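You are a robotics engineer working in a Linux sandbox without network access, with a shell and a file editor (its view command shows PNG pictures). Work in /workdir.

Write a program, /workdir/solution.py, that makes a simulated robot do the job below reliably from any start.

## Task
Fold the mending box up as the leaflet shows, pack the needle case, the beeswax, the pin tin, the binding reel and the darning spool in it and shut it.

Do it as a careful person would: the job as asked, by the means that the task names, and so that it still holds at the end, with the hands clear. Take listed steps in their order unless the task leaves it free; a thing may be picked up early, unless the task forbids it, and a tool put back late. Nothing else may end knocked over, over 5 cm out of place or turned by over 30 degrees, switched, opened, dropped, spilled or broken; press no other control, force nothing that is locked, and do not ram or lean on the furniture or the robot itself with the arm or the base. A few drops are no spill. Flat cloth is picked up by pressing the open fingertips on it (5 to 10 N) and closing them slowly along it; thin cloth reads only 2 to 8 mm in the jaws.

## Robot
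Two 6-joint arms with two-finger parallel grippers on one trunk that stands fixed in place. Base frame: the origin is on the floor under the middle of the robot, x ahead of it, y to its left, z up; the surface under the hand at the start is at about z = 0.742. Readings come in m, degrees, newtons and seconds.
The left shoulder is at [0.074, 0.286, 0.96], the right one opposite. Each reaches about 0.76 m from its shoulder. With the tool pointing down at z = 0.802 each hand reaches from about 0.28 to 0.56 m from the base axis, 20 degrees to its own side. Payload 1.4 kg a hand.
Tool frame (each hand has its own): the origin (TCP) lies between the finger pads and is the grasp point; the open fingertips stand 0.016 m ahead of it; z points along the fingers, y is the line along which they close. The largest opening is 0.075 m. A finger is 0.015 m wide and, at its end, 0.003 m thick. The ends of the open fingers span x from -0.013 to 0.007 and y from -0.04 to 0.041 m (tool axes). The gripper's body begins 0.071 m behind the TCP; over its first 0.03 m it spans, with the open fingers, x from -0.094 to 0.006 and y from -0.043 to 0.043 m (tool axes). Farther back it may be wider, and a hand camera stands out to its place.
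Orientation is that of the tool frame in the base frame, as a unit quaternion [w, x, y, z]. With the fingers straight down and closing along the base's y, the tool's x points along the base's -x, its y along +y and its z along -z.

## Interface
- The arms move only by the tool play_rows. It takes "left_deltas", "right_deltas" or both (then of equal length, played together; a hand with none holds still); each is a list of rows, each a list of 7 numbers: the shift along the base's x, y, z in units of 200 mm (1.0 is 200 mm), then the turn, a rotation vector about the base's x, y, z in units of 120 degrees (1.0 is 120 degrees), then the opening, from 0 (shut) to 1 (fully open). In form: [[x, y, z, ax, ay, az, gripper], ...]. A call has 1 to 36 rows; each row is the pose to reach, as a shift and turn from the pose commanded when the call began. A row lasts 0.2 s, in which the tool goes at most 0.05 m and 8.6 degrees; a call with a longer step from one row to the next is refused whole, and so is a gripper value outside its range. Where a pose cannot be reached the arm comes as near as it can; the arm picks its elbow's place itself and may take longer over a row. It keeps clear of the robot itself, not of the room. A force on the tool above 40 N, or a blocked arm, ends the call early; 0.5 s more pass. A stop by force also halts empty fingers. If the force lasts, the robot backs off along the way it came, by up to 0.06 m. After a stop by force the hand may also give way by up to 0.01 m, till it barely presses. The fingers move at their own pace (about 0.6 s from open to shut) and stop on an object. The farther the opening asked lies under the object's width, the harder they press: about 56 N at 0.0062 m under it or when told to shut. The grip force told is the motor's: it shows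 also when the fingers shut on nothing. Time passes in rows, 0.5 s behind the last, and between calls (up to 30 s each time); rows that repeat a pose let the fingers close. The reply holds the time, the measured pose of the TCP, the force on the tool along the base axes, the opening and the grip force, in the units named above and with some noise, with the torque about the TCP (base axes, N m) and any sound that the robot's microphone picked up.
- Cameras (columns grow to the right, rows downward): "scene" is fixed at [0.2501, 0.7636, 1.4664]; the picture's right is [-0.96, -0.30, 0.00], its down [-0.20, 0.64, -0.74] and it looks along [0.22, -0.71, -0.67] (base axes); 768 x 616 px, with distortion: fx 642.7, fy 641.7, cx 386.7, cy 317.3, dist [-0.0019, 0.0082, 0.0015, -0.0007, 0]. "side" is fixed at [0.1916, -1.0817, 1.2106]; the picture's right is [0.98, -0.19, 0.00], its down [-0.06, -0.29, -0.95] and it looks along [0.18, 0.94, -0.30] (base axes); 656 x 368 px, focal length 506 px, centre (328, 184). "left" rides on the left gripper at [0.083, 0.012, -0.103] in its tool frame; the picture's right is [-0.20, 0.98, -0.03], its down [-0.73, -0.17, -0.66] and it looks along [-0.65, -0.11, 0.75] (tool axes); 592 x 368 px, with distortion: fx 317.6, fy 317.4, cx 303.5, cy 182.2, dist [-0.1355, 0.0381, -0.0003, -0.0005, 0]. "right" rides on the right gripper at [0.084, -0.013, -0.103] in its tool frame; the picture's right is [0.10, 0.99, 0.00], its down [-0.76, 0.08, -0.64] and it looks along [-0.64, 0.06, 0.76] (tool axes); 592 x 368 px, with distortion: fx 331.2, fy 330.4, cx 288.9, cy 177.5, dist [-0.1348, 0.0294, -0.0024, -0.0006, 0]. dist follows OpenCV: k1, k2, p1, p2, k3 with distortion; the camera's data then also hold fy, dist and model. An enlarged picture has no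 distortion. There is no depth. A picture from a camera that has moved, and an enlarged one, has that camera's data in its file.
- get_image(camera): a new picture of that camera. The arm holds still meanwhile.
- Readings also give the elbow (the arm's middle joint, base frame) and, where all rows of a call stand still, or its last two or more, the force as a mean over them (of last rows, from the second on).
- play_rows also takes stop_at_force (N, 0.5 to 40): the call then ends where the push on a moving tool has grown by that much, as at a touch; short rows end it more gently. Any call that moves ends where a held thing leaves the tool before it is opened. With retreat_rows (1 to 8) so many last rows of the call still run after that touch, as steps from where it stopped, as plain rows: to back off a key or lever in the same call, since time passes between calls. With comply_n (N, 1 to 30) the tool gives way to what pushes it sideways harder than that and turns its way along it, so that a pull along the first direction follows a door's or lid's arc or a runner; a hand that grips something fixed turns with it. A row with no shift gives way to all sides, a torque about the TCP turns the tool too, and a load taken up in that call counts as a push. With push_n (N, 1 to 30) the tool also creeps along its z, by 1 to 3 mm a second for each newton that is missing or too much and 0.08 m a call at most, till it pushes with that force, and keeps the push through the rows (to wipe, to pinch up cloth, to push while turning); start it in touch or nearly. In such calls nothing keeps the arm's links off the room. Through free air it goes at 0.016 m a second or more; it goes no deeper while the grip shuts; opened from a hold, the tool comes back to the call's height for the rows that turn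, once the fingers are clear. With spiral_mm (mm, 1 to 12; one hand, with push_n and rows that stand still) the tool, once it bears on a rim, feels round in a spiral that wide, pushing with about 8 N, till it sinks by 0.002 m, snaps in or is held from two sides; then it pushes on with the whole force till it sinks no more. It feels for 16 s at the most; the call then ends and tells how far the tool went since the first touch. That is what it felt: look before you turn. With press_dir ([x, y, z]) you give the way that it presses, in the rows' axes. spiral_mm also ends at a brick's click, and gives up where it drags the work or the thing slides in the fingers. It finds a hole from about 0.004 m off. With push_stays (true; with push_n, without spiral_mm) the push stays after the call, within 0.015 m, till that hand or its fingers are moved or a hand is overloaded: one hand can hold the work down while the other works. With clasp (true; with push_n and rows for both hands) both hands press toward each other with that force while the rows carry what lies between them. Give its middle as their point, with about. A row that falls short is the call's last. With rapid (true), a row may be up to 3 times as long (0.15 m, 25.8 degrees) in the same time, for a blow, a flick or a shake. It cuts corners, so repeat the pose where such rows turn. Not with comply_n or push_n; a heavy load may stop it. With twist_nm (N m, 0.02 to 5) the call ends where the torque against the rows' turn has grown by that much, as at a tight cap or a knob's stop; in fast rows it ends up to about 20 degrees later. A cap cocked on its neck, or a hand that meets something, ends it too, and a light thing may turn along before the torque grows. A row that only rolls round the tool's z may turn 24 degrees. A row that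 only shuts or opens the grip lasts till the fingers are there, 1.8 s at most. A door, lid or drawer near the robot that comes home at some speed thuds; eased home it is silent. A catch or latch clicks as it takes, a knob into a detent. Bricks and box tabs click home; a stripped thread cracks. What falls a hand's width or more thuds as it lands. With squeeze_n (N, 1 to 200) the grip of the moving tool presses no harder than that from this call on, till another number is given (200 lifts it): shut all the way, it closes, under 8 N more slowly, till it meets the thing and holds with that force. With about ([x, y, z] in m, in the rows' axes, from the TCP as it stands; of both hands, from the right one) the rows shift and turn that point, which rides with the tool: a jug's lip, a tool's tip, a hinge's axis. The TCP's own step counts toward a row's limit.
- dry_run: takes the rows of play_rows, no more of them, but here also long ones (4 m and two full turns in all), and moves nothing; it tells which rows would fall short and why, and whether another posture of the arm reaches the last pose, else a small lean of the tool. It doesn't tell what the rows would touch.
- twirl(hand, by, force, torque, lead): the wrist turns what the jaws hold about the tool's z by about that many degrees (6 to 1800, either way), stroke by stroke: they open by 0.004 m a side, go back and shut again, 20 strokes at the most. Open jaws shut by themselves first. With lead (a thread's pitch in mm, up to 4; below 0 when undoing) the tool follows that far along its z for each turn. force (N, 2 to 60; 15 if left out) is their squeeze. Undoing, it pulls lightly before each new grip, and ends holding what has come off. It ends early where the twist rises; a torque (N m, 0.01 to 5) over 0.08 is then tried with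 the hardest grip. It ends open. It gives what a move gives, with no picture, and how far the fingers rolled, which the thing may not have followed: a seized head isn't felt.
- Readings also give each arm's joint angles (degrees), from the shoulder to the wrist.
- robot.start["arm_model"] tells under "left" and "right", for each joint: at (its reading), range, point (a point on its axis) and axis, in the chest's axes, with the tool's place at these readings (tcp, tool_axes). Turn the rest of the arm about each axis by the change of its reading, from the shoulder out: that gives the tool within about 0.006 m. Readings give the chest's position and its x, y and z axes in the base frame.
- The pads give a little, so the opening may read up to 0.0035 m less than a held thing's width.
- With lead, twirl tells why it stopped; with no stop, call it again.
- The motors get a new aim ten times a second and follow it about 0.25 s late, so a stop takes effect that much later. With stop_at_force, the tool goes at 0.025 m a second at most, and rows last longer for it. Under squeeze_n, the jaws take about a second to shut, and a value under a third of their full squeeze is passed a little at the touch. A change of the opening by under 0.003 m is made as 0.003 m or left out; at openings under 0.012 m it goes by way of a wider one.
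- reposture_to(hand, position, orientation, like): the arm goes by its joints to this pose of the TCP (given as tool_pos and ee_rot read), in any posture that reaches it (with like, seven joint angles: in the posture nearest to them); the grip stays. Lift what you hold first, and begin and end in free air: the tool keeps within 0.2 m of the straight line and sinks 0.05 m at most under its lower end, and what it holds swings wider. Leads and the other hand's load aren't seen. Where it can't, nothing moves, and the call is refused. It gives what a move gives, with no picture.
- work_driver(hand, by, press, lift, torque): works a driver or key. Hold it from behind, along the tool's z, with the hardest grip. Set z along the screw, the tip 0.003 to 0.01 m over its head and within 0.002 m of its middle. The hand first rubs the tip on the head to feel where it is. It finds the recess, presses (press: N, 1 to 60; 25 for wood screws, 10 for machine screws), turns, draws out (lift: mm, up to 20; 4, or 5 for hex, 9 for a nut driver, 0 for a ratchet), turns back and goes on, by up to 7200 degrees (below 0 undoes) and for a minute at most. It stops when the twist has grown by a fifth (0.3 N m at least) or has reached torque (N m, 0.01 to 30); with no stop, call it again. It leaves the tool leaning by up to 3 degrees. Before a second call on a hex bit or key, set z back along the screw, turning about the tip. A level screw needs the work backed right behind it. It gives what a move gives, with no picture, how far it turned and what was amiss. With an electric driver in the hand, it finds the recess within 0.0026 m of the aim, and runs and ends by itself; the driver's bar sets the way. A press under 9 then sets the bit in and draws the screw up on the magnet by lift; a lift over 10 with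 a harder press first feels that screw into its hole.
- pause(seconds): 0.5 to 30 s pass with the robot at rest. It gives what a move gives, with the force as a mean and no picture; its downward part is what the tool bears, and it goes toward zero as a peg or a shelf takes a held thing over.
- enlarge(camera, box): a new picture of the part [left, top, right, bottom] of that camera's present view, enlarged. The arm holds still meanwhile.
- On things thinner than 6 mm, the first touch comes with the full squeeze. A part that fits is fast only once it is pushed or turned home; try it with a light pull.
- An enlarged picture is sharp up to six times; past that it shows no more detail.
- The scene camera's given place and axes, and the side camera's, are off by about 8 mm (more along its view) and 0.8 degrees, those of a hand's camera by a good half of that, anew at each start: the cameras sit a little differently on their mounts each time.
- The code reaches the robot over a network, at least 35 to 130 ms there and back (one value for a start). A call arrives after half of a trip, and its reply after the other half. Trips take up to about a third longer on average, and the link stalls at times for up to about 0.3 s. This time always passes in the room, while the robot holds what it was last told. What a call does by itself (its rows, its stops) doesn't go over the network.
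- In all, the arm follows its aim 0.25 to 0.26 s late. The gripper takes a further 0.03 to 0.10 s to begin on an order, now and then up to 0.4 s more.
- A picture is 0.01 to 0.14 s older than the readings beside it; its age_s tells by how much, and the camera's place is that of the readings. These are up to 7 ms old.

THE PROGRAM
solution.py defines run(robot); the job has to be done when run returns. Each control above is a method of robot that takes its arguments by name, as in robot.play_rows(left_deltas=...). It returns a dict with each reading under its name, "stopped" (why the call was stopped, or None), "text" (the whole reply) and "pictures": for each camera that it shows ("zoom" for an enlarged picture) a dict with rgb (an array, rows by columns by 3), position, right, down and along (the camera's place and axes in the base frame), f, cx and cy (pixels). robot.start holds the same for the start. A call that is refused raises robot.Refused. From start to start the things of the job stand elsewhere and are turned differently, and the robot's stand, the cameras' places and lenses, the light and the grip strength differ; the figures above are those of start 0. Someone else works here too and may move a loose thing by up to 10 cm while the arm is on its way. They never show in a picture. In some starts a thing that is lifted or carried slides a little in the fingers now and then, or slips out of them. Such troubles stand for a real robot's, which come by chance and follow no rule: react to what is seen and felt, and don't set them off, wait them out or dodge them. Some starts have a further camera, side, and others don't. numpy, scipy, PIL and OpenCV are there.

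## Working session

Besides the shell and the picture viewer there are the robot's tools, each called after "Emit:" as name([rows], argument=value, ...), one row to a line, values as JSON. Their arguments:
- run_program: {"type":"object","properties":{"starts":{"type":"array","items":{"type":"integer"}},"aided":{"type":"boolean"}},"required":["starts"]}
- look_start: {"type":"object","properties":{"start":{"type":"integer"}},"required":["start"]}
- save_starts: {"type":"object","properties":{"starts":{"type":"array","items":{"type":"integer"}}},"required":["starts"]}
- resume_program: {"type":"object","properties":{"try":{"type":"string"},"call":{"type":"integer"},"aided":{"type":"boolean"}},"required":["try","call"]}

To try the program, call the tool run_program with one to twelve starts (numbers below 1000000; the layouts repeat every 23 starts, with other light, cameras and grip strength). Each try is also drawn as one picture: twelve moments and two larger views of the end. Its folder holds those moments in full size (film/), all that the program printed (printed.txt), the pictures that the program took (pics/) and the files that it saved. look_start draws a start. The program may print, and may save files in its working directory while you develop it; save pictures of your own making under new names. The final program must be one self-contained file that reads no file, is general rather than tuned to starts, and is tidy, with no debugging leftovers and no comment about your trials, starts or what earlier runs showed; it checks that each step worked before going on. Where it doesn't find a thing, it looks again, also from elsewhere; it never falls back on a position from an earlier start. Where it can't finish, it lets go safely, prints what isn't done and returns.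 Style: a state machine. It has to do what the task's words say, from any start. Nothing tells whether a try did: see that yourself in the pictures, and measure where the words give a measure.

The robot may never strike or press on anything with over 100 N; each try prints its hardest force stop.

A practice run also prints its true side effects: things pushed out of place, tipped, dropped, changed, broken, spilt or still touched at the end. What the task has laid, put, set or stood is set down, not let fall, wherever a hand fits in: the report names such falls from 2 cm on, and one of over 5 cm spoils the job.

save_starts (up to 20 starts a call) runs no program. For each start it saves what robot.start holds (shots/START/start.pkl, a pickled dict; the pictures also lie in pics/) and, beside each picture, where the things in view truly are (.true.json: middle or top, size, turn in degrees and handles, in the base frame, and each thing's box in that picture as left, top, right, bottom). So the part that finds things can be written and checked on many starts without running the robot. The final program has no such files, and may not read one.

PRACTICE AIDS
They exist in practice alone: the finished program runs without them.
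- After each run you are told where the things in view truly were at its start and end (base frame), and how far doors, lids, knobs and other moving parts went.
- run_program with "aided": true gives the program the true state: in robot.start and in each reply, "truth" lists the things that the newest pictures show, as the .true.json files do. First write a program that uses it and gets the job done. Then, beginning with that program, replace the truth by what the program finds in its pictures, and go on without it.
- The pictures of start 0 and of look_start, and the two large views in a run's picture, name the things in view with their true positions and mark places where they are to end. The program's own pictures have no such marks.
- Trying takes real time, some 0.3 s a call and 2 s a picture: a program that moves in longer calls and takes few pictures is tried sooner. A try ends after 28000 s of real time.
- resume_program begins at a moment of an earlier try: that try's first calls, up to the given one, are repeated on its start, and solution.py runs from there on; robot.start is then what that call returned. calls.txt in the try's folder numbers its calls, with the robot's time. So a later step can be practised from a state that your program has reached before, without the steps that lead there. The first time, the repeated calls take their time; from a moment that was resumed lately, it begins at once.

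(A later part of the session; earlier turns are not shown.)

View /workdir/runs/077_start332/film.png

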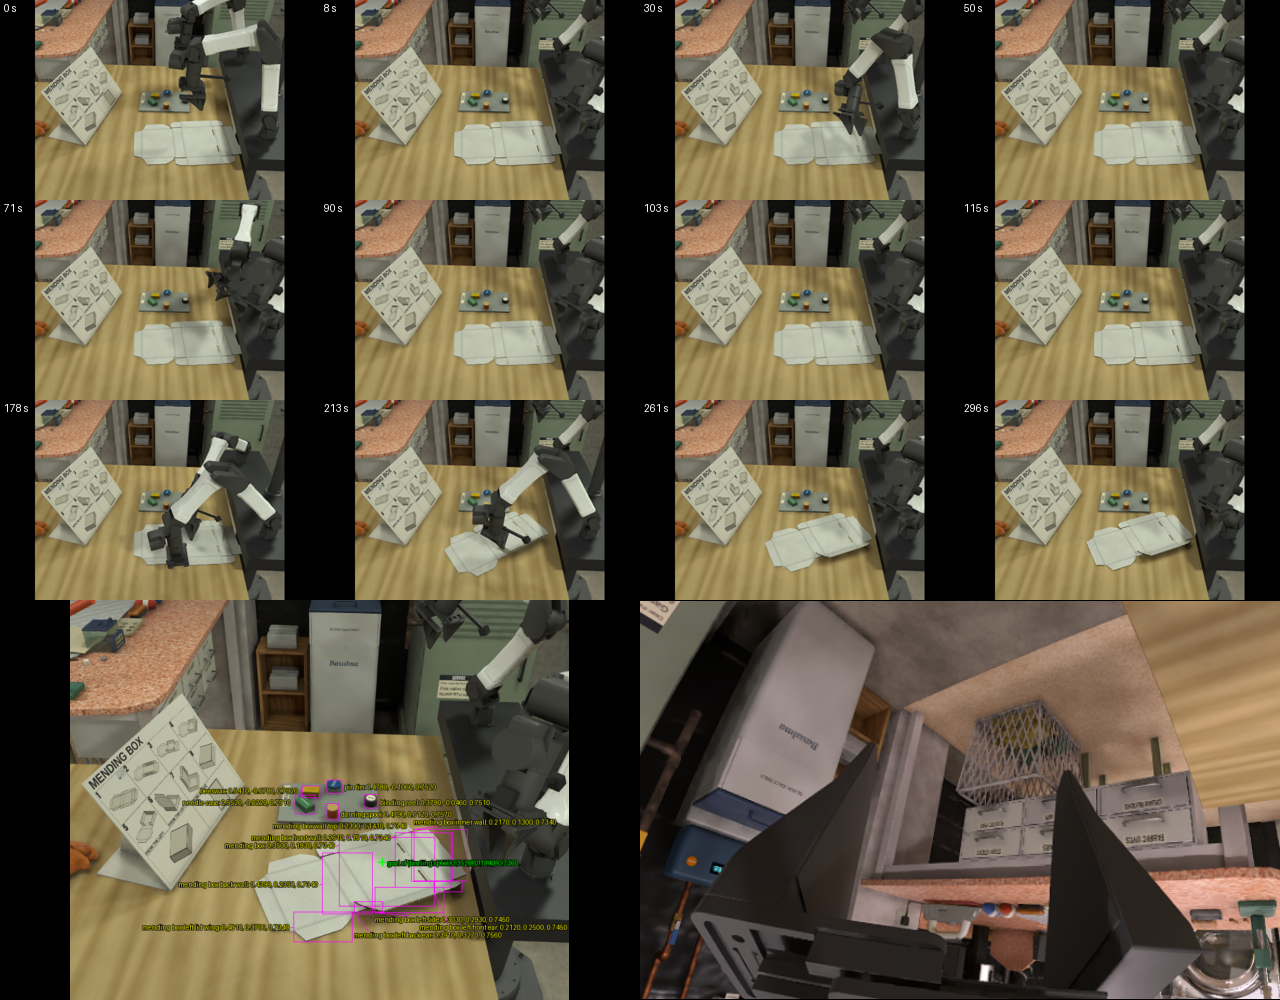

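View /workdir/runs/077_start328/film.png

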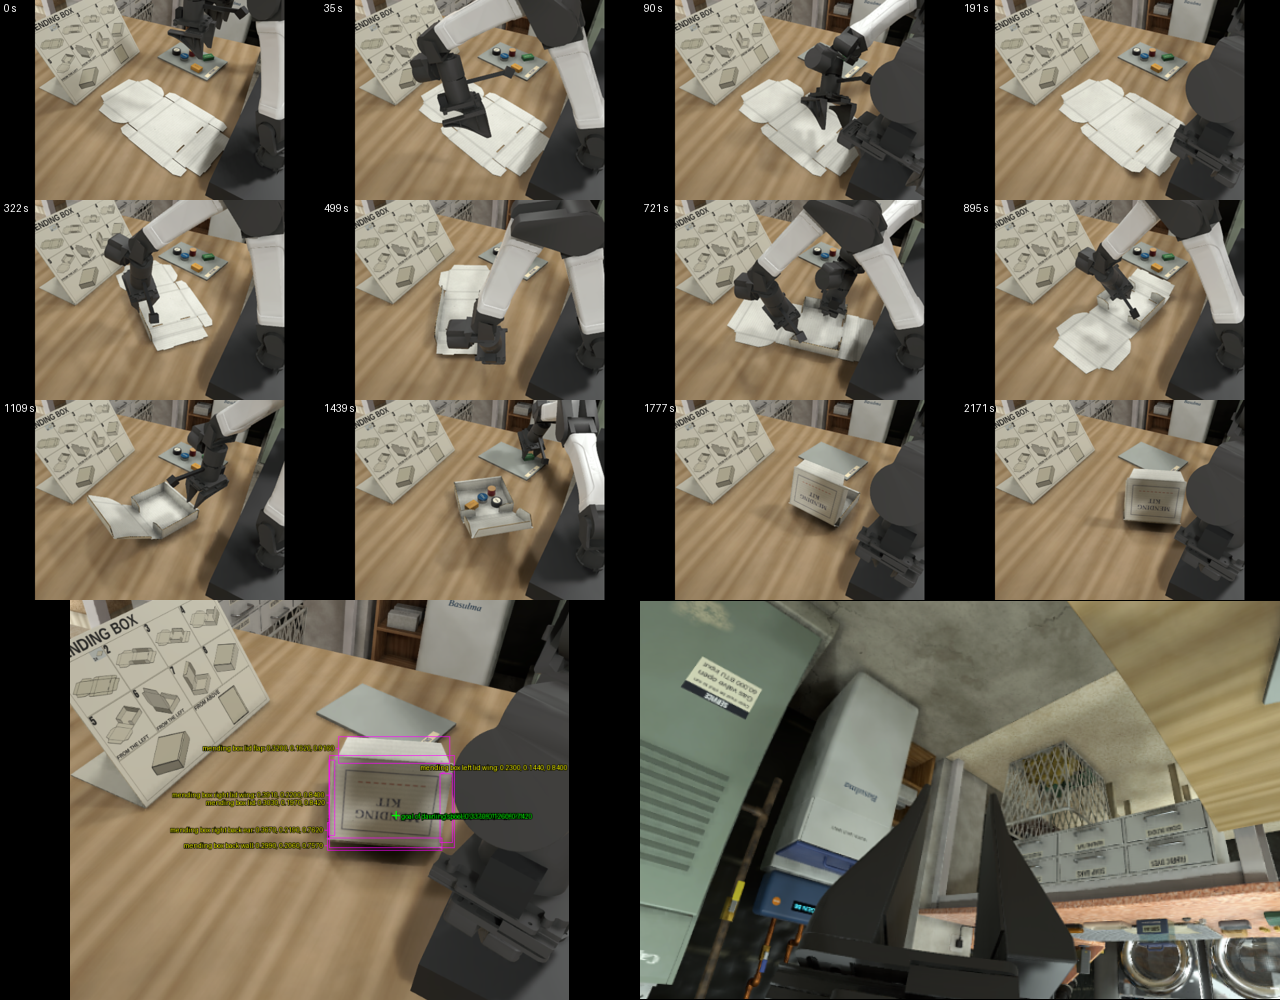

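```bash
cd /workdir && cat src/hands.py
```

```text
# ---------------------------------------------------------------------------------------------
# Carrying out the steps
# ---------------------------------------------------------------------------------------------

# worked: the creases that it bends. dwell: seconds to hold the bend. pin: the other hand's force, and where it may press.
Step = namedtuple('Step', 'script options worked dwell pin', defaults=((), 0, None))
FLIPS = (1, -1)
WIDTHS = dict(grip=(1, 13), press=(1, 28), nip=(24, 43))
FLOOR = list(itertools.product((-60, 0, 60), (-45, 0, 45)))
SLOTS = [(0, 2), (-46, -27), (46, -27), (-46, 31), (46, 31)]
SPARE_SLOTS = [(0, -27), (0, 31), (-46, 2), (46, 2)]


def carry_step(panels, route, angles=(0,), **more):
    return Step(carrying, choices(panel=panels, along=(-40, 0, 40), angle=angles, skew=(-45, -20, 0, 20, 45),
                                  flip=FLIPS, route=[route]), **more)


class Hands(Planner):
    def __init__(self, robot):
        super().__init__(robot)
        self.worked = ()

    def way(self, plan):
        return plan.step.script(self.box, **plan.option)[0]

    def arrange(self, team_at):
        """The plans that `team_at` gives, after sliding the carton to where it gives good ones if need be."""
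        for moves in range(7):
            team = team_at(np.eye(4), -1, 9)
            if worth(team) > (0.3 if moves == 0 else 0.15 - 0.15 * moves):
                return team
            plan = self.slide_plan(team_at, True) or not self.box.locked and self.slide_plan(team_at, False)
            if not plan:
                break
            self.perform(plan)
        if plan:
            raise Stuck('the box does not get to where the hands can work on it')
        if not team:
            raise Cramped('there is no room for the hands')
        return team

    def slide_plan(self, team_at, turning):
        """A plan for sliding the carton as far toward a better place as one hold allows, or None. It takes a grip to turn it."""
        def steps(route):
            if turning:
                return (carry_step(walls, route, [0] + [angle for angle in (50, 66) if any(box[wall] < angle for wall in walls)]),
                        Step(towing, choices(ear=ears, tilt=(0, -20, 20), flip=FLIPS, route=[route])))
            return Step(dragging, choices(spot=FLOOR[::2], tilt=(10, 35), bearing=range(0, 360, 90),
                                          roll=range(0, 360, 90), route=[route])),

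        box = self.box
        walls = [side for side in SIDES if box[side] > 25] + ['front'] * box.locked
        ears = [ear for ear in EARS if 18 < box[ear] < 50 and box[PANELS[ear]['parent']] < 6]
        route = self.better_place(team_at, turning) if walls or ears or not turning else []
        for least, length in itertools.product((0.3, -0.3), range(len(route), 0, -1)):
            for step in steps(route[:length]):
                plan = self.plan(Repertoire(box, step), least=least)
                if plan:
                    return plan

    def work(self, steps):
        """Do whichever of these steps comes easiest."""
        def team_at(*terms):
            if self.box not in stocks:
                stocks[self.box] = [Repertoire(self.box, step) for step in steps]
            return best_team([self.plan(stock, *terms)] for stock in stocks[self.box])

        stocks = {}
        plan, = self.arrange(team_at)
        self.perform(plan)
        return plan

    def approach(self, plan):
        """Bring the hand to its first station, and give its way for the carton as it is seen from there."""
        log('==', plan.step.script.__name__, plan.arm.side, *['%s=%s' % kv for kv in plan.option.items() if kv[0] not in ('route', 'item', 'others')], plan.merit)  #D
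        first = self.way(plan)[0]
        self.travel(plan.arm, plan.arm.reach(first.T), first.gap)
        self.glance(plan.arm)
        return self.way(plan)

    def go(self, arm, way, *phases, speed=0.06, **options):
        self.follow({arm: [(s.T, s.gap, s.push) for s in way if s.phase in phases]}, speed, **options)

    def bear(self, arm, stations, leeway=0.018):
        """Push through the stations, with as much force as it takes to keep up with them."""
        extra = 0
        for s in stations:
            usual, way = np.linalg.norm(s.push), unit(s.push)
            for _ in range(4):
                force = usual + np.clip(extra, -usual, 5)
                self.move(arm, shifted(s.T, GIVE * force * way), gap=s.gap, push=force * way, speed=0.04)
                lag = apply(arm.aim, TIP) - arm.tip
                extra = force - usual + 230 * lag @ way
                if lag @ way < 3 * MM or force == usual + 5:
                    break
            trace(self, arm, s)  #D
            if lag @ way > leeway or lag @ way > 3 * MM and np.linalg.norm(lag) > 0.018:
                raise Jammed('the card is jammed')

    def roll(self, arm, stations):
        """Roll the inner wall over. A front wall that is pressed inward swings the ears into its way; so halfway the hand draws back."""
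        curls, outward = np.array([s.box['top'] + s.box['inner'] for s in stations]), self.box.along(0, -1)
        half = np.searchsorted(curls, 75)
        self.bear(arm, stations[:half])
        usual = max((arm.tip - apply(arm.aim, TIP)) @ outward + 5 * MM, 0) if half else 0
        for draw in usual + vec(0, 1, 4) * MM:
            rest = [s._replace(T=shifted(s.T, outward * shift))
                    for s, shift in zip(stations, np.interp(curls, (117, 140), (draw, 0)))][max(half - 1, 0):]
            self.move(arm, rest[0].T, gap=rest[0].gap, push=rest[0].push / 2, speed=0.05)
            with suppress(Jammed):
                return self.bear(arm, rest, 0.012)
        raise Stuck('the inner wall does not get past the ears')

    def lock(self, arm, stations):
        """Work the pinched double wall shut over the floor, then drag it down until its tabs click. The other hand holds against it."""
        def strain(s):
            counter = pinning - 0.3 * s.push * (1, 1, 0)
            self.follow({arm: [(shifted(s.T, GIVE * s.push), s.gap, s.push)], other: [(other.aim, 0.0, counter)]})
            self.take(self.robot.pause(seconds=0.8))

        other = self.other(arm)
        pinning = other.push
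        for down in (2, -10, 12, -10, 12, 0):
            strain(stations[0]._replace(gap=0.0, push=self.box.along(0, -15, -down)))
            if arm.width < 0.011:
                break
        if not 0.006 < arm.width < 0.011:
            raise Stuck('the double wall does not close')
        for s in stations:
            if self.clicks < 2:
                strain(s)
                trace(self, arm, s)  #D
        strain(stations[0]._replace(push=np.zeros(3)))

    def perform(self, plan):
        """Carry out a plan for one hand, and see what has come of it."""
        arm, other, step = plan.arm, self.other(plan.arm), plan.step
        if not step.pin:
            self.park(other, clear_of=[plan.swept])
        else:
            self.park(arm, clear_of=[other.balls(other.reach(plan.pin), 0.0)])
            self.travel(other, other.reach(shifted(plan.pin, 0.04 * UP)), 0.0)
            self.move(other, shifted(plan.pin, 0.004 * UP), speed=0.05)
            self.move(other, push=-step.pin[0] * UP)
        way, self.worked = self.approach(plan), step.worked
        try:
            for phase in dict.fromkeys(s.phase for s in way[1:]):
                part = [s for s in way if s.phase == phase]
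                if phase in ('bend', 'raise') and part[0].push.any():
                    self.bear(arm, part)
                elif phase == 'roll':
                    self.roll(arm, part)
                elif phase == 'nip':
                    self.move(arm, gap=0.0, squeeze_n=6)
                    self.take(self.robot.pause(seconds=1))
                elif phase == 'tow':
                    self.move(arm, *[s.T for s in part], speed=0.06)
                elif phase == 'lock':
                    self.lock(arm, part)
                else:
                    self.go(arm, way, phase, speed=0.03 if phase in ('meet', 'grip', 'press') else 0.06,
                            squeeze_n=6 if step.script is towing and phase != 'leave' else 200)
                    if phase in ('grip', 'bend', 'lift', 'press'): trace(self, arm, part[-1])  #D
                if phase == 'near':
                    self.settle(arm)
                if phase == 'drag':
                    unloaded = arm.bias
                    self.settle(arm, within=3 * MM, free={arm: np.eye(3)[:2]})
                    arm.bias = unloaded
                if phase in WIDTHS and not WIDTHS[phase][0] < arm.width / MM < WIDTHS[phase][1]:
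                    raise Stuck('the fingers missed the card')
                if phase in ('bend', 'carry') and step.dwell:
                    self.take(self.robot.pause(seconds=step.dwell))
        finally:
            reached = min(reversed(part), key=lambda s: np.dot(apart(s.T, arm.T), (1, 0.1))).box
            self.adopt(reached if step.script in (carrying, towing, dragging) else reached.placed(self.box.T))
        if step.pin:
            self.park(arm)
            self.move(other)
            self.move(other, shifted(other.aim, 0.04 * UP))
        self.survey(*step.worked)

    def let_go(self):
        """Put back whatever is held, and take both hands away from the work; one that pins the carton goes last."""
        if self.source and self.source[0].width > 0.012:
            arm, way = self.source
            self.travel(arm, arm.reach(way[0].T))
            self.move(arm, way[2].T)
        self.source = None
        for arm in sorted(self.arms, key=lambda arm: (arm.width < MM, -arm.push[2])):
            if self.clearances(arm, arm.q[None], arm.width).min() < 0.03:
                play = 0.04 if 'inner' in self.worked else 0.016  # A wall that is half rolled follows the opening fingers.
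                gap = min(arm.width + play, OPEN) if arm.width > MM else 0.0
                with suppress(Stuck):
                    self.play({arm: [(arm.q, gap, np.zeros(3))]}, 0.05, squeeze_n=200)
                ways = [np.clip(arm.reach(shifted(backed(arm.T, back), (ahead, 0, up))), arm.low, arm.high)
                        for back, ahead, up in ((0.055, 0, 0), (0.035, 0, 0.025), (0, 0, 0.055), (0, 0.03, 0.055))]
                room = [np.minimum(self.clearances(arm, np.linspace(arm.q, q, 8), gap), 0.01).sum() for q in ways]
                self.play({arm: [(ways[np.argmax(room)], gap, np.zeros(3))]}, 0.07)
            self.park(arm)

    def transfer(self, name, looks=3):
        """Take an item from wherever it is and set it down in the carton. Where the hand finds it elsewhere, it plans again."""
        def pairs(box):
            grips = [range(0, 360, 15)] if item.round else [(0, 180), (90, 270)]
            for tilt, yaws in itertools.product((0, 15, -15, 30, -30, 42, -42), grips):
                pick = Repertoire(box, Step(picking, choices(item=[item], yaw=yaws, tilt=[tilt], play=(18, 10), others=[others()])))
                picks = list(filter(None, (self.plan(pick, arms=[arm]) for arm in self.arms)))
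                options = choices(item=[item], yaw=yaws[:1], tilt=[tilt], slot=slots, turn=range(0, 360, 30), others=[others()])
                yield from itertools.product(picks, [Repertoire(self.box, Step(stowing, options))] if picks else [])

        def team_at(M, least, enough):
            """For a new place the picks are planned as if the carton were gone, and it has to keep clear of them."""
            stays = np.allclose(M, np.eye(4))
            if (self.box, stays) not in stocks:
                stocks[self.box, stays] = list(pairs(self.box if stays else self.box.placed(shifted(self.box.T, (9, 0, 0)))))
            return best_team([pick, self.plan(stock, M, least, enough, [pick.arm])] for pick, stock in stocks[self.box, stays]
                             if pick.merit > least and (stays or panel_gaps(M @ self.box.stack, pick.swept).min() > 0.025))

        def others():
            return [other for other in self.items.values() if other.name != name]

        item, stocks, slots = self.items[name], {}, SLOTS + SPARE_SLOTS * (self.setbacks > 1)
        self.mind(but=name)
        pick, stow = self.arrange(team_at)
        arm, way = pick.arm, self.way(pick)
        log('== pack', name, arm.side, *['%s=%s' % kv for p in (pick, stow) for kv in p.option.items() if kv[0] not in ('item', 'others')], pick.merit, stow.merit)  #D
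        self.park(self.other(arm), clear_of=[pick.swept, stow.swept])
        self.travel(arm, arm.reach(way[0].T), way[0].gap)
        shot = self.hand_shot(arm)
        unseen = self.spot_items([name], [shot]) and self.spot_items([name], self.views_of(item.T[None, :3, 3], 0.11))
        self.mind(but=name)
        seen = self.items[name]
        turn = wrap(2 * (heading(seen.T) - heading(item.T))) / 2
        elsewhere = apart(seen.T, item.T)[0] > 0.012 or abs(turn) > 15 * DEG and not item.round
        if elsewhere and looks > 1:
            return self.transfer(name, looks - 1)
        if elsewhere or unseen and shot.covers(item.balls[:, :3], shot.T).mean() > 0.9:
            raise Stuck('the %s has been moved' % name)
        seen = seen.placed(pose(rot(UP * turn * (not item.round)) @ item.T[:3, :3], (*seen.T[:2, 3], item.T[2, 3])))
        way = picking(self.box, **{**pick.option, 'item': seen})[0]
        self.go(arm, way, 'near')
        self.settle(arm)
        self.go(arm, way, 'meet', speed=0.04)
        self.settle(arm, within=1.5 * MM)
        self.move(arm, gap=0.0, squeeze_n=14)
        self.take(self.robot.pause(seconds=1))
        log('  grip', arm.width / MM, seen.size / MM)  #D
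        if arm.width < 0.012:
            raise Stuck('the fingers missed the %s' % name)
        self.source = arm, way
        self.go(arm, way, 'lift')
        self.travel(arm, arm.reach(self.way(stow)[0].T), margin=0.02)
        self.glance()
        over, near, down, _ = self.way(stow)
        self.move(arm, over.T, near.T, speed=0.06)
        self.settle(arm)
        self.move(arm, shifted(down.T, -3 * MM * UP), speed=0.03)
        if arm.width < 0.012:
            raise Stuck('the %s has slipped out' % name)
        self.source = None
        self.move(arm, gap=arm.width + 9 * MM, speed=0.01)
        self.items[name] = item.placed(self.box.T @ pose(rot(UP * stow.option['turn'] * DEG), vec(*stow.option['slot'], 1.5) * MM))
        self.move(arm, over.T, speed=0.06, squeeze_n=200)
        self.mind()

    def lower_lid(self, push, hold):
        """One hand steadies the tray while the other brings the lid over until its wings are between the walls."""
        self.park(push.arm, clear_of=[hold.swept])
        steady = self.approach(hold)
        self.go(hold.arm, steady, 'near')
        self.settle(hold.arm)
        self.go(hold.arm, steady, 'meet', 'hold', speed=0.03)
        way = self.approach(push)
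        self.go(push.arm, way, 'near')
        self.settle(push.arm)
        self.bear(push.arm, [s for s in way if s.phase == 'raise'])
        try:
            self.bear(push.arm, [s for s in way if s.phase == 'lower'], 6 * MM)
            self.box = self.box.bent(back=90, lid=58)
        except Stuck:  # A wing that lands on a wall stops the lid, which is then eased open again.
            self.go(push.arm, way[::-1], 'raise', 'near')
            self.box = self.box.bent(back=48, lid=16)
            raise
        finally:
            self.go(hold.arm, steady, 'leave', speed=0.03)

    def tuck_flap(self, push, tuck):
        """The second hand takes over the lid, and tucks the flap in while the first stands behind the carton."""
        one, two = push.arm, tuck.arm
        result = find_carton(self.box, self.views_of(self.box.outline(), 0.02) + [self.hand_shot(two)], 0.016, 6, ['lid'])
        check_box(self, result, [], self.box, 'lowered', [])  #D
        if share(result.found)[0] > 50 and share(result.found)[1] > 0.5:
            self.adopt(self.box.placed(result.box.T))
        two.bias = np.zeros(3)
        way, behind = self.approach(tuck), self.way(push)
        self.go(two, way, 'near')
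        self.settle(two)
        self.go(two, way, 'hold', speed=0.03)
        self.go(one, behind, 'round')
        self.settle(one)
        brace, = (s.T for s in behind if s.phase == 'brace')
        self.move(one, brace, speed=0.03)
        back, unloaded = self.box.along(0, 1), (one.bias, two.bias)
        for s in way:
            if s.phase == 'free':
                one.bias, two.bias = unloaded
            if s.phase in ('tuck', 'free', 'shut', 'press'):
                counter = -back * max(s.push @ back, 0)
                self.follow({two: [(shifted(s.T, GIVE * s.push), s.gap, s.push)],
                             one: [(shifted(brace, GIVE * counter), 0.0, counter)]}, 0.03)
                if s.phase == 'tuck':
                    self.settle(one, two, within=1.5 * MM, free={one: [back], two: [back, UP]})
                trace(self, two, s)  #D
                if s.phase == 'shut' and (apply(two.aim, TIP) - two.tip) @ UP > 6 * MM:
                    raise Stuck('the lid has got away')
        self.take(self.robot.pause(seconds=8))
        self.go(one, behind, 'leave')
        self.go(two, way, 'ease', 'leave')
        self.box = self.box.bent(back=88, lid=93, flap=86)
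```

```bash
cd /workdir && sed -n '95,142p' runs/077_start332/calls.txt | cut -c1-140; ls runs/077_start332 runs/077_start332/pics | head -20; cat src/debug.py src/e.py; cat dev.py
```

```text
95 204.1 s play_rows
96 205.0 s play_rows
97 205.8 s play_rows
98 207.6 s play_rows
99 209.6 s play_rows
100 210.8 s play_rows
101 213.5 s play_rows
102 215.3 s play_rows
103 216.3 s play_rows
104 217.9 s play_rows
105 221.2 s play_rows
106 221.3 s enlarge
107 221.5 s enlarge
108 229.5 s play_rows
109 229.6 s get_image
110 240.8 s play_rows
111 244.8 s play_rows
112 244.9 s get_image
113 261.3 s play_rows
114 263.6 s play_rows
115 263.8 s enlarge
116 263.9 s enlarge
117 264.1 s get_image
118 265.4 s play_rows
119 266.2 s play_rows
120 267.0 s play_rows
121 267.8 s play_rows
122 268.6 s play_rows
123 270.9 s play_rows
124 272.4 s play_rows
125 273.4 s play_rows
126 274.8 s play_rows
127 276.5 s play_rows
128 278.7 s play_rows
129 278.9 s enlarge
130 279.0 s enlarge
131 281.5 s enlarge
132 281.6 s enlarge
133 284.3 s enlarge
134 284.4 s enlarge
135 287.0 s enlarge
136 287.2 s enlarge
137 289.9 s enlarge
138 290.1 s enlarge
139 292.8 s enlarge
140 293.0 s enlarge
141 295.8 s enlarge
142 295.9 s enlarge
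runs/077_start332:
calls.txt
film
film.png
pics
printed.txt
solution.py

runs/077_start332/pics:
000_left.json
000_left.png
000_right.json
000_right.png
000_scene.json
000_scene.png
000_side.json
000_side.png
003_scene.json
003_scene.png
004_scene.json

import pickle, time as _time
np.set_printoptions(linewidth=200, suppress=True, precision=2)
class Spy:
    """dev wrapper: counts calls, keeps truth"""
    def __init__(s, robot):
        s.r = robot; s.start = robot.start; s.Refused = robot.Refused; s.n = 0; s.truth = {}; s.last = None; s.clock = 0
    def __getattr__(s, name):
        def f(**kw):
            s.n += 1
            r = getattr(s.r, name)(**kw); s.last = r; s.clock = r.get('clock', s.clock)
            if name in ('play_rows', 'pause'): s.truth = {}
            elif 'truth' in r: s.truth.update({t['name'].replace('mending box ', ''): t for t in r['truth']})
            odd = [l for l in r['text'].splitlines() if not l.startswith(('left_', 'right_', 'clock', 'chest', 'taken', 'stops so far')) and 'joints allow' not in l and 'times; it' not in l]
            if odd: log('  REPLY', odd)
            return r
        return f
SPY = None
def log(*a):
    with open('log.txt', 'a') as f: print('[%d %.0fs]' % (SPY.n, SPY.clock) if SPY else '', *[round(float(x), 2) if isinstance(x, (float, np.floating)) else x for x in a], file=f)
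def spy(robot):
    global SPY
    SPY = Spy(robot); return SPY
TRUE = {'left side': 'sideL', 'right side': 'sideR', 'left front ear': 'earL', 'right front ear': 'earR', 'left back ear': 'rearL', 'right back ear': 'rearR', 'front wall': 'front', 'wall top': 'top', 'inner wall': 'inner', 'back wall': 'back', 'lid': 'lid', 'left lid wing': 'wingL', 'right lid wing': 'wingR', 'lid flap': 'flap'}
def true_angles(): return {TRUE[k]: t['now'] for k, t in SPY.truth.items() if k in TRUE}
def tell(*a):
    b = SPY.truth.get('mending box', {})
    log(*a, '| TRUE', b.get('centre'), b.get('yaw'), b.get('tilt'), ' '.join('%s=%g' % kv for kv in sorted(true_angles().items()) if kv[1]))
def plain(o):
    if isinstance(o, dict): return {k: plain(v) for k, v in o.items()}
    if isinstance(o, (list, tuple)): return (list if isinstance(o, list) else tuple)(plain(v) for v in o)
    if isinstance(o, Arm): return {'__arm': o.side}
    if type(o).__name__ in ('Carton', 'View', 'Shot', 'Item', 'Ground'): return {'__c': type(o).__name__, 'd': plain({k: v for k, v in o.__dict__.items() if k not in ('colour', 'pale', 'dark', 'grain')})}
    return o
def unplain(o, arms):
    if isinstance(o, dict):
        if '__arm' in o: return arms[o['__arm']]
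        if '__c' in o:
            c = globals()[o['__c']]; x = c.__new__(c); x.__dict__.update(unplain(o['d'], arms))
            return Item(x.name, x.T, x.scale, getattr(x, 'tipped', 0)) if c is Item else x
        return {k: unplain(v, arms) for k, v in o.items()}
    if isinstance(o, (list, tuple)): return type(o)(unplain(v, arms) for v in o)
    return o
def save(b, name):
    d = plain({k: v for k, v in b.__dict__.items() if k != 'robot'})
    pickle.dump((d, {a.side: a.__dict__ for a in b.arms}, SPY.n), open('ck_%s.pkl' % name, 'wb')); log('SAVED', name)
def load(path, cls, robot=None):
    d, ad, n = pickle.load(open(path, 'rb')); arms = {}
    for k, v in ad.items(): arms[k] = Arm.__new__(Arm); arms[k].__dict__.update({'push': np.zeros(3), **v})
    b = cls.__new__(cls); b.__dict__.update(unplain(d, arms))
    b.tries = Counter(b.tries); b.slack = False; b.rival = None
    if robot: b.robot = spy(robot); SPY.n = n
    return b
def local(b, P): return apply(inv(b.box.T), P) / MM

MEND = False
def true_pose(t): return pose(rot(UP * t['yaw'] * DEG), t['centre'])
def true_box(b):
    if 'mending box' not in SPY.truth or not hasattr(b, 'off'): return None
    T = b.off @ true_pose(SPY.truth['mending box']); T[2, 3] = b.box.T[2, 3]
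    return Carton(T, {**b.box.angles, **true_angles()})
def jpeg(shots):
    out = plain(shots)
    for s in out: s['d']['rgb'] = cv2.imencode('.webp', s['d']['rgb'], [cv2.IMWRITE_WEBP_QUALITY, 101])[1]
    return out
def check_box(b, r, shots, guess, worked, unsure):
    t = true_box(b); e = ''
    if t: e = 'ERR %.1fmm %.1f ' % tuple(np.divide(apart(t.T, r.box.T), (MM, DEG))) + ' '.join('%s%+.0f' % (k, r.box[k] - v) for k, v in true_angles().items() if abs(r.box[k] - v) > 4) + ' tilt' * (SPY.truth['mending box'].get('tilt', 0) > 1)
    log('  ' + (worked if isinstance(worked, str) else 'survey (%.3f %.3f %.0f) ' % (*r.box.T[:2, 3], heading(r.box.T) / DEG) + ' '.join('%s=%.0f' % (k, r.box[k]) for k in worked)), '%d %.2f' % share(r.found), *unsure, e)
    pickle.dump(dict(plain(dict(true=t, known=list(true_angles()), guess=guess, worked=worked, got=r.box)), shots=jpeg(shots)), open('look_%04d.pkl' % SPY.n, 'wb'))
def mend_box(b):
    t = true_box(b)
    if t and MEND and (apart(t.T, b.box.T)[0] > .006 or any(abs(b.box[k] - v) > 9 for k, v in true_angles().items() if k not in ('top', 'inner'))): log('MENDED'); b.box = t
def check_item(b, name, item, shots):
    t = SPY.truth.get(name)
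    if hasattr(b, 'off'):
        e = (item.T[:3, 3] + UP * item.size[2] / 2 - apply(b.off, t['centre'])) / MM if t and item else np.zeros(3)
        if not item or np.abs(e).max() > 5 or item.tipped:
            log('  item', name, item and item.note, e); pickle.dump(dict(plain(dict(true=t, box=b.box, table=b.table)), shots=jpeg(shots)), open('item_%04d.pkl' % SPY.n, 'wb'))
    return item
def show_ground(b, shots):
    s = b.fixed_shot(min(b.fixed)); g = b.ground
    if 'mending box' in SPY.truth: b.off = b.box.T @ inv(true_pose(SPY.truth['mending box']))
    im = sample(s.rgb, s.project(np.dstack([CELLS, 0 * CELLS[..., 0] + b.table]))) // 2
    im[g.edge < 0, 2] += 100; im[g.board < 0, 1] += 100; im[g.tall < 0, 0] += 120; cv2.imwrite('ground.png', im[::-1, ::-1, ::-1])
    pickle.dump(dict(plain(dict(box=b.box, items=b.items, truth=SPY.truth)), shots=jpeg(shots + [s])), open('ground.pkl', 'wb')); log('items', len(b.items))
def trace(b, arm, s):
    if not hasattr(b, 'off'): return
    b.robot.get_image(camera=min(b.fixed))
    log('    .', s.phase, 'err', (arm.tip - apply(arm.aim, TIP)) @ b.box.T[:3, :3] / MM, 'F %.1f w %.1f' % (np.linalg.norm(arm.push), arm.width / MM), *[('pin', np.round((o.tip - apply(o.aim, TIP)) @ b.box.T[:3, :3] / MM).tolist()) for o in [b.other(arm)] if s.phase == 'lock'],
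        ' '.join('%s=%.0f/%.0f' % (k, v, s.box[k]) for k, v in sorted(true_angles().items()) if abs(v - b.box[k]) > 4 or abs(v - s.box[k]) > 4))
def final(b):
    b.robot.get_image(camera='scene'); tell('END')

def take_over(path, robot):
    b = load(path, Job, robot)
    r = b.robot.pause(seconds=0.5)
    for arm in b.arms:
        arm.read(r); arm.restart(); arm.gap = arm.width if arm.width > MM else 0.0
    for c in ('scene', 'side', 'left', 'right'):
        if c in b.fixed or c in ('left', 'right'): b.robot.get_image(camera=c)
    tell('now'); b.adopt(true_box(b))
    return b
def run(robot):
    b = take_over('/workdir/runs/061_start272/ck_shut_lid.pkl', robot)
    b.robot.pause(seconds=7)
    b.move(b.right, shifted(b.right.T, b.box.along(0, 0.015)), backed(shifted(b.right.T, b.box.along(0, 0.015)), 0.05), speed=0.06)
    b.move(b.left, shifted(b.left.T, 0.05 * UP), speed=0.04)
    b.box = Carton(b.box.T, {**b.box.angles, 'back': 88, 'lid': 93, 'flap': 86, 'wingL': 88, 'wingR': 88})
    b.worked = ('back', 'lid', 'flap'); b.tries['shut the lid'] = 1
    b.survey('back', 'lid', 'flap')
    tell('after', {k: round(v, 1) for k, v in b.box.angles.items()}); save(b, 'sprung')
    b.work([carry_step(['sideL'], [b.place(vec(0.345, 0.204, -158))], [10])])
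    tell('leaned in', b.tight_sides()); save(b, 'leaned')
    try: Job.shut(b)
    except Stuck as e: log('STUCK', e); b.upset = True; b.setbacks = 1
    save(b, 'caught')
    b.run()
import pickle,sys,glob,time,os
MODS='base carton vision track things arm bench watch ways plan hands job debug'.split()
for m in MODS: exec(compile(open(f'/workdir/src/{m}.py').read(),f'/workdir/src/{m}.py','exec'))
np.set_printoptions(linewidth=200,suppress=True,precision=3)
```

```bash
cd /workdir && sed -n '1,207p' src/ways.py
```

```text
# ---------------------------------------------------------------------------------------------
# Ways to work the carton. Each gives the hand's stations for one choice of grip and posture.
# ---------------------------------------------------------------------------------------------

Station = namedtuple('Station', 'phase T gap box touch push', defaults=((), np.zeros(3)))
BLADE = np.array([(x, y, 16 - back) for back in np.arange(0.3, 50) for x in (5.5, 0, -6.5 - 0.7 * back) for y in (0, 3 + back / 7)]) * MM


def choices(**values):
    return [dict(zip(values, row)) for row in itertools.product(*values.values())]


def hand_of(name):
    return 1 if name.endswith('R') else -1


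def ears_of(side):
    return ['ear' + side[-1], 'rear' + side[-1]]


def blade(T, gap, fingers=(1, -1)):
    """Points on the edges of the fingers."""
    return apply(T, np.vstack([(BLADE + (0, gap / 2, 0)) * (1, finger, 1) for finger in fingers]))


def touching(T, points, box, panel):
    """The tool moved square to a panel till the first of its points meets the outer face, and that spot of the panel."""
    local = apply(inv(box.frame[panel]), points)
    local = local[within(PANELS[panel]['outline'], local)]
    spot = local[local[:, 2].argmax()]
    return shifted(T, box.along(0, 0, -THICK / 2 - spot[2], panel)), spot / MM


def gripping(box, panel, spot, inward, skew, flip):
    """Tool pose that holds a panel by its faces, with the fingertips at this spot."""
    z = rot(UP * skew * DEG) @ vec(*inward, 0)
    return tip_at(box.frame[panel][:3, :3] @ np.column_stack([flip * np.cross(UP, z), flip * UP, z]), box.at(*spot, 0, panel))


def rocked(box, crease, angle):
    """The whole carton tipped over the front or back edge of its floor."""
    return box.placed(box.T @ turn_about(PANELS[crease]['hinge'], PANELS[crease]['axis'], -angle * DEG))


def ear_lift(box, ear, flip, misses):
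    """One finger bears on the end of a flat ear and takes it up by friction."""
    end, inward = (-130, box.along(0, 1)) if ear.startswith('ear') else (124, box.along(0, -1))
    gap, x = 0.03, hand_of(ear) * (110 if end < 0 else 113)
    R = aimed(-UP + 0.14 * inward, flip * box.along(1, 0))
    pad = TIP - vec(0, gap / 2, 0) * np.sign(R[:, 1] @ inward)

    def at(state, ahead, up=0.0):
        turn = state.frame[ear][:3, :3] @ box.T[:3, :3].T
        turned = rot(rotvec(turn) * 0.35) @ R
        return pose(turned, state.at(x, end, -1.1, ear) + turn @ inward * ahead + UP * up - turned @ pad), gap, state

    flat = box.bent(**{ear: 0})
    near = NAMES
    way = [Station('over', *at(flat, -0.005, 0.03)), Station('near', *at(flat, -0.005, 0.009)),
           Station('meet', *at(flat, -0.005), near), Station('meet', *at(flat, 0), near, -4 * UP),
           Station('meet', *at(flat, 0.001), near, 3.5 * inward - 4 * UP)]
    for angle in (10, 22, 36, 52, 68):
        state = box.bent(**{ear: angle})
        way.append(Station('lift', *at(state, 0.001), [ear], 3.5 * state.along(0, -np.sign(end), 0, ear)))
    away = shifted(way[-1].T, 0.02 * UP - 0.01 * inward)
    return way + [Station('leave', away, gap, box.bent(**{ear: 32})),
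                  Station('leave', shifted(away, 0.02 * UP), gap, box.bent(**{ear: 32}))], min(0.12 * misses, 0.6)


def straddling(box, panel, T, spot, gap, run):
    """Stations that bring the open fingers round a panel and shut them, and by how much they rub it on the way."""
    T = tip_at(T[:3, :3], box.at(*spot, 0, panel))
    normal = box.along(0, 0, 1, panel)
    inward = unit(T[:3, 2] - normal * (normal @ T[:3, 2]))
    T = shifted(T, 0.009 * (T[:3, 2] - inward))
    T = shifted(T, UP * max(0, box.T[2, 3] - 0.5 * MM - blade(T, gap)[:, 2].min()))
    rub = 0
    for finger in (1, -1):
        local = apply(inv(box.frame[panel]), blade(T, gap, [finger]))
        rub = (THICK / 2 - local[within(PANELS[panel]['outline'], local), 2] * np.sign(finger * T[:3, 1] @ normal)).max(initial=rub)
    near = shifted(T, 2 * MM * UP - run * inward)
    return [Station('over', backed(near, 0.025), gap, box), Station('near', near, gap, box),
            Station('meet', T, gap, box, [panel]), Station('grip', T, 0.0, box, [panel])], rub


def releasing(station, run):
    return [station._replace(phase='open', gap=0.024), station._replace(phase='leave', gap=0.024, T=backed(station.T, run))]


def side_fold(box, ear, twist, skew, flip, angle, backward=0):
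    """Take a raised ear by its faces, and with it swing the side wall up to this angle. Past upright the ear is bent back."""
    side, m = PANELS[ear]['parent'], hand_of(ear)
    end = -1 if ear.startswith('ear') else 1
    spot = (m * 115, end * 104 - 2)

    def held(phase, wall, bend):
        state = box.bent(**{side: wall, ear: bend})
        return Station(phase, gripping(state, ear, spot, (-m, 0), m * end * skew, flip), 0.0, state, [ear, side])

    start, rest = box[side] + twist, resting(angle) + 5
    way, rub = straddling(box, ear, held('bend', start, box[ear]).T, spot, 0.026, 0.03)
    way += [held('bend', wall, np.interp(wall, (85, 112, 128), (box[ear], 2, -backward))) for wall in np.linspace(start, angle, 7)]
    way += [held('ease', wall, np.interp(wall, (95, 128), (box[ear] if angle <= 90 else 5, -backward)))
            for wall in np.linspace(angle, rest, 4)[1:]]
    return way + releasing(way[-1], 0.05), rub / 0.005 + abs(skew - 10) / 200 + twist / 300


def leaning(box, tilt, bearing, roll):
    return box.T[:3, :3] @ rot(tilt * DEG * level_axes(bearing * DEG)[0]) @ aimed(-UP, level_axes(roll * DEG)[0])


def bearing_on(R, gap, fingers, box, panel, edge, depth):
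    """Tool pose in which the fingers bear on a wall's outer face this far in from its edge, or with their flank on that edge."""
    F, axis = box.frame[panel], PANELS[panel]['axis']
    inward, z = np.cross(axis, UP), R[:, 2] @ F[:3, :3]
    slope = rot(axis * max(0, math.atan2(-z[2], z @ inward)))
    inward, ahead, edge = F[:3, :3] @ slope @ inward, F[:3, :3] @ slope @ UP, box.at(*edge, -1.5, panel)
    P = blade(pose(R), gap, fingers)
    start = P[(P @ (R[:, 2] + ahead / 3)).argmax()]
    P = P[(start - P) @ inward < depth] - start
    return pose(R, edge + depth * inward - start - (P @ ahead).max() * ahead)


def ear_fold(box, ear, tilt, bearing, roll, follow, angle):
    """Shut fingertips sweep a standing ear round, well past square."""
    end, R = -1 if ear.startswith('ear') else 1, leaning(box, tilt, bearing, roll)
    way, cost = [], 0
    for bend in np.linspace(min(box[ear], 20), angle, 6):
        state = box.bent(**{ear: bend})
        T = tip_at(R @ rot(-UP * hand_of(ear) * end * follow * bend * DEG), state.at(hand_of(ear) * 111, end * 113, 0, ear))
        met, spot = touching(T, blade(T, 0), state, ear)
        cost = max(cost, (apart(met, T)[0] / 0.014) ** 2, (110 - abs(spot[1])) / 20)
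        way.append(Station('bend', met, 0.0, state, [ear], state.along(0, 0, 1.5, ear)))
    clear = shifted(way[0].T, way[0].box.along(0, 0, -0.012, ear))
    eased = [station._replace(phase='ease', push=np.zeros(3)) for station in way[-2:1:-1]]
    return [Station('over', shifted(clear, 0.045 * UP), 0.0, box), Station('near', clear, 0.0, box)] + way + eased + [
        eased[-1]._replace(phase='leave', T=backed(eased[-1].T, 0.055))], cost


def rocking(box, crease, side, along, skew, flip, angle):
    """Hold a side wall and tip the tray onto its front or back wall, which the table folds."""
    m, end = hand_of(side), -1 if crease == 'front' else 1
    spot = (m * 109, end * along)

    def held(phase, tilt, bend):
        state = rocked(box.bent(**{crease: max(tilt, bend)}), crease, tilt)
        return Station(phase, shifted(gripping(state, side, spot, (-m, 0), -m * end * skew, flip), UP * MM * min(tilt, 2)),
                       0.0, state, [side])

    way = straddling(box, side, held('meet', 0, 0).T, spot, 0.026, 0.048)[0]
    way += [held('bend', tilt, box[crease]) for tilt in np.linspace(0, angle, 6)[1:]]
    way += [held('ease', tilt, resting(angle) + 5) for tilt in np.linspace(angle, 0, 6)[1:]]
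    return way + releasing(way[-1], 0.06), abs(skew - 20) / 200 + (40 - along) / 100 + (crease == 'back') * (90 - angle) / 35


def carrying(box, panel, along, angle, skew, flip, route):
    """Hold a raised wall at this angle or more, and slide the carton through the poses of the route. A tray's side is kept leaning out."""
    m = hand_of(panel)
    spot, inward = ((along, -97), (0, 1)) if panel == 'front' else ((m * 111, along), (-m, 0))
    held = box.bent(**{panel: 86 if panel in box.held else max(box[panel], angle)})
    T = gripping(held, panel, spot, inward, skew, flip)
    (way, rub), touch = straddling(box, panel, T, spot, 0.032, 0.042), [panel]
    if panel == 'front':
        middle, touch = box.along(0, 0.0033), ['front', 'top', 'inner', 'earL', 'earR']
        way, T = [s._replace(T=shifted(s.T, middle), touch=touch) for s in way], shifted(T, middle)
    way += [Station('carry', place @ inv(box.T) @ T, 0.0, held.placed(place), touch) for place in [box.T] + route]
    way += releasing(way[-1]._replace(box=box.placed(way[-1].box.T)), 0.05)
    return way, rub / 0.005 + (abs(skew) + max(angle - box[panel], 0)) / 150


def towing(box, ear, tilt, flip, route):
    """Take the flat blank lightly by the edges of a raised ear, and slide it through the poses of the route."""
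    def at(phase, place, height, gap):
        state = box.placed(place)
        R = aimed(-UP, flip * state.along(0, 1)) @ rot(vec(0, tilt * DEG, 0))
        spot = state.at(hand_of(ear) * 114, -95 if ear.startswith('ear') else 93, height + 7 * abs(R[2, 0]))
        return Station(phase, tip_at(R, spot), gap, state, [ear, PANELS[ear]['parent'], 'front', 'back'])

    way = [at('over', box.T, 55, 0.052), at('near', box.T, 28, 0.052), at('meet', box.T, 4, 0.052), at('nip', box.T, 4, 0.038)]
    way += [at('tow', place, 5, 0.038) for place in route]
    return way + [at('open', route[-1], 5, 0.05), at('leave', route[-1], 55, 0.05)], abs(tilt) / 100


def dragging(box, spot, tilt, bearing, roll, route):
    """Press the shut fingertips on the floor and slide the carton through the poses of a route that does not turn it."""
    def at(phase, place, height, push=np.zeros(3)):
        state = box.placed(place)
        return Station(phase, tip_at(R, state.at(*spot, height + 6 * abs(R[2, 0]))), 0.0, state, ['floor'], push)

    R = leaning(box, tilt, bearing, roll)
    way = [at('over', box.T, 50), at('near', box.T, 10), at('meet', box.T, 0), at('meet', box.T, 0, -6 * UP)]
    way += [at('drag', place, 0, 4 * unit((place - before)[:3, 3]) - 6 * UP) for before, place in zip([box.T] + route, route)]
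    return way + [at('leave', route[-1], height) for height in (2, 50)], tilt / 200


def seating(box, x, force, skew, roll):
    """Press on top of the double wall, over a tab."""
    def at(phase, height, push=0):
        return Station(phase, tip_at(R, box.at(x, -71, 45 + height - push * GIVE / MM)), 0.0, box, NAMES, -push * UP)

    R = leaning(box, skew, 90, roll)
    way = [at('over', 35), at('near', 10), at('meet', 0), at('meet', 0, force), at('meet', -1, force), at('leave', 0), at('leave', 35)]
    return way, abs(skew) / 100 + 0.3 * abs(math.cos(roll * DEG))
```

```bash
cd /workdir && ls runs/077_start332/pics | tail -42 | grep png | tr '\n' ' '; ls -d runs/*start{10,33,56,79,102,125,148,171,194,217,240,263,286,309} 2>/dev/null; cat pic.py; python3 pic.py 077_start332 0.6 109 112 115 116 129 130
```

```text
128_zoom.png 129_zoom.png 132_left.png 136_right.png 140_zoom.png 141_zoom.png 142_left.png 155_zoom.png 156_zoom.png 157_zoom.png 158_zoom.png 159_zoom.png 160_zoom.png 161_zoom.png 162_zoom.png 163_zoom.png 164_zoom.png 165_zoom.png 167_zoom.png 168_zoom.png 169_zoom.png runs/043_start102
runs/056_start217
runs/059_start240
runs/067_start286
runs/071_start309
"""pic.py run scale calls... : montage of the pictures taken at these calls"""
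import sys,glob,cv2,numpy as np
d=glob.glob('runs/%s*'%sys.argv[1])[0]; k=float(sys.argv[2]); want=list(map(int,sys.argv[3:]))
pc=[int(c[0]) for c in map(str.split,open(d+'/calls.txt')) if c[-1] in('get_image','enlarge')]
P=sorted(glob.glob(d+'/pics/*.png'),key=lambda p:int(p.split('/')[-1].split('_')[0])); n=min(len(P),len(pc)); P,pc=P[-n:],pc[-n:]
I=[]
for w in want:
    j=int(np.argmin(np.abs(np.array(pc)-w))); im=cv2.imread(P[j]); s=k*700/im.shape[1]; im=cv2.resize(im,(int(k*700),int(im.shape[0]*s)))
    cv2.putText(im,str(pc[j]),(4,16),0,.5,(0,255,255)); I.append(im)
h=max(i.shape[0] for i in I); I=[np.pad(i,((0,h-i.shape[0]),(0,0),(0,0))) for i in I]; c=min(len(I),max(1,int(2.2/k))); I+=[0*I[0]]*(-len(I)%c)
cv2.imwrite('/tmp/m.png',np.vstack([np.hstack(I[i:i+c]) for i in range(0,len(I),c)]))
```

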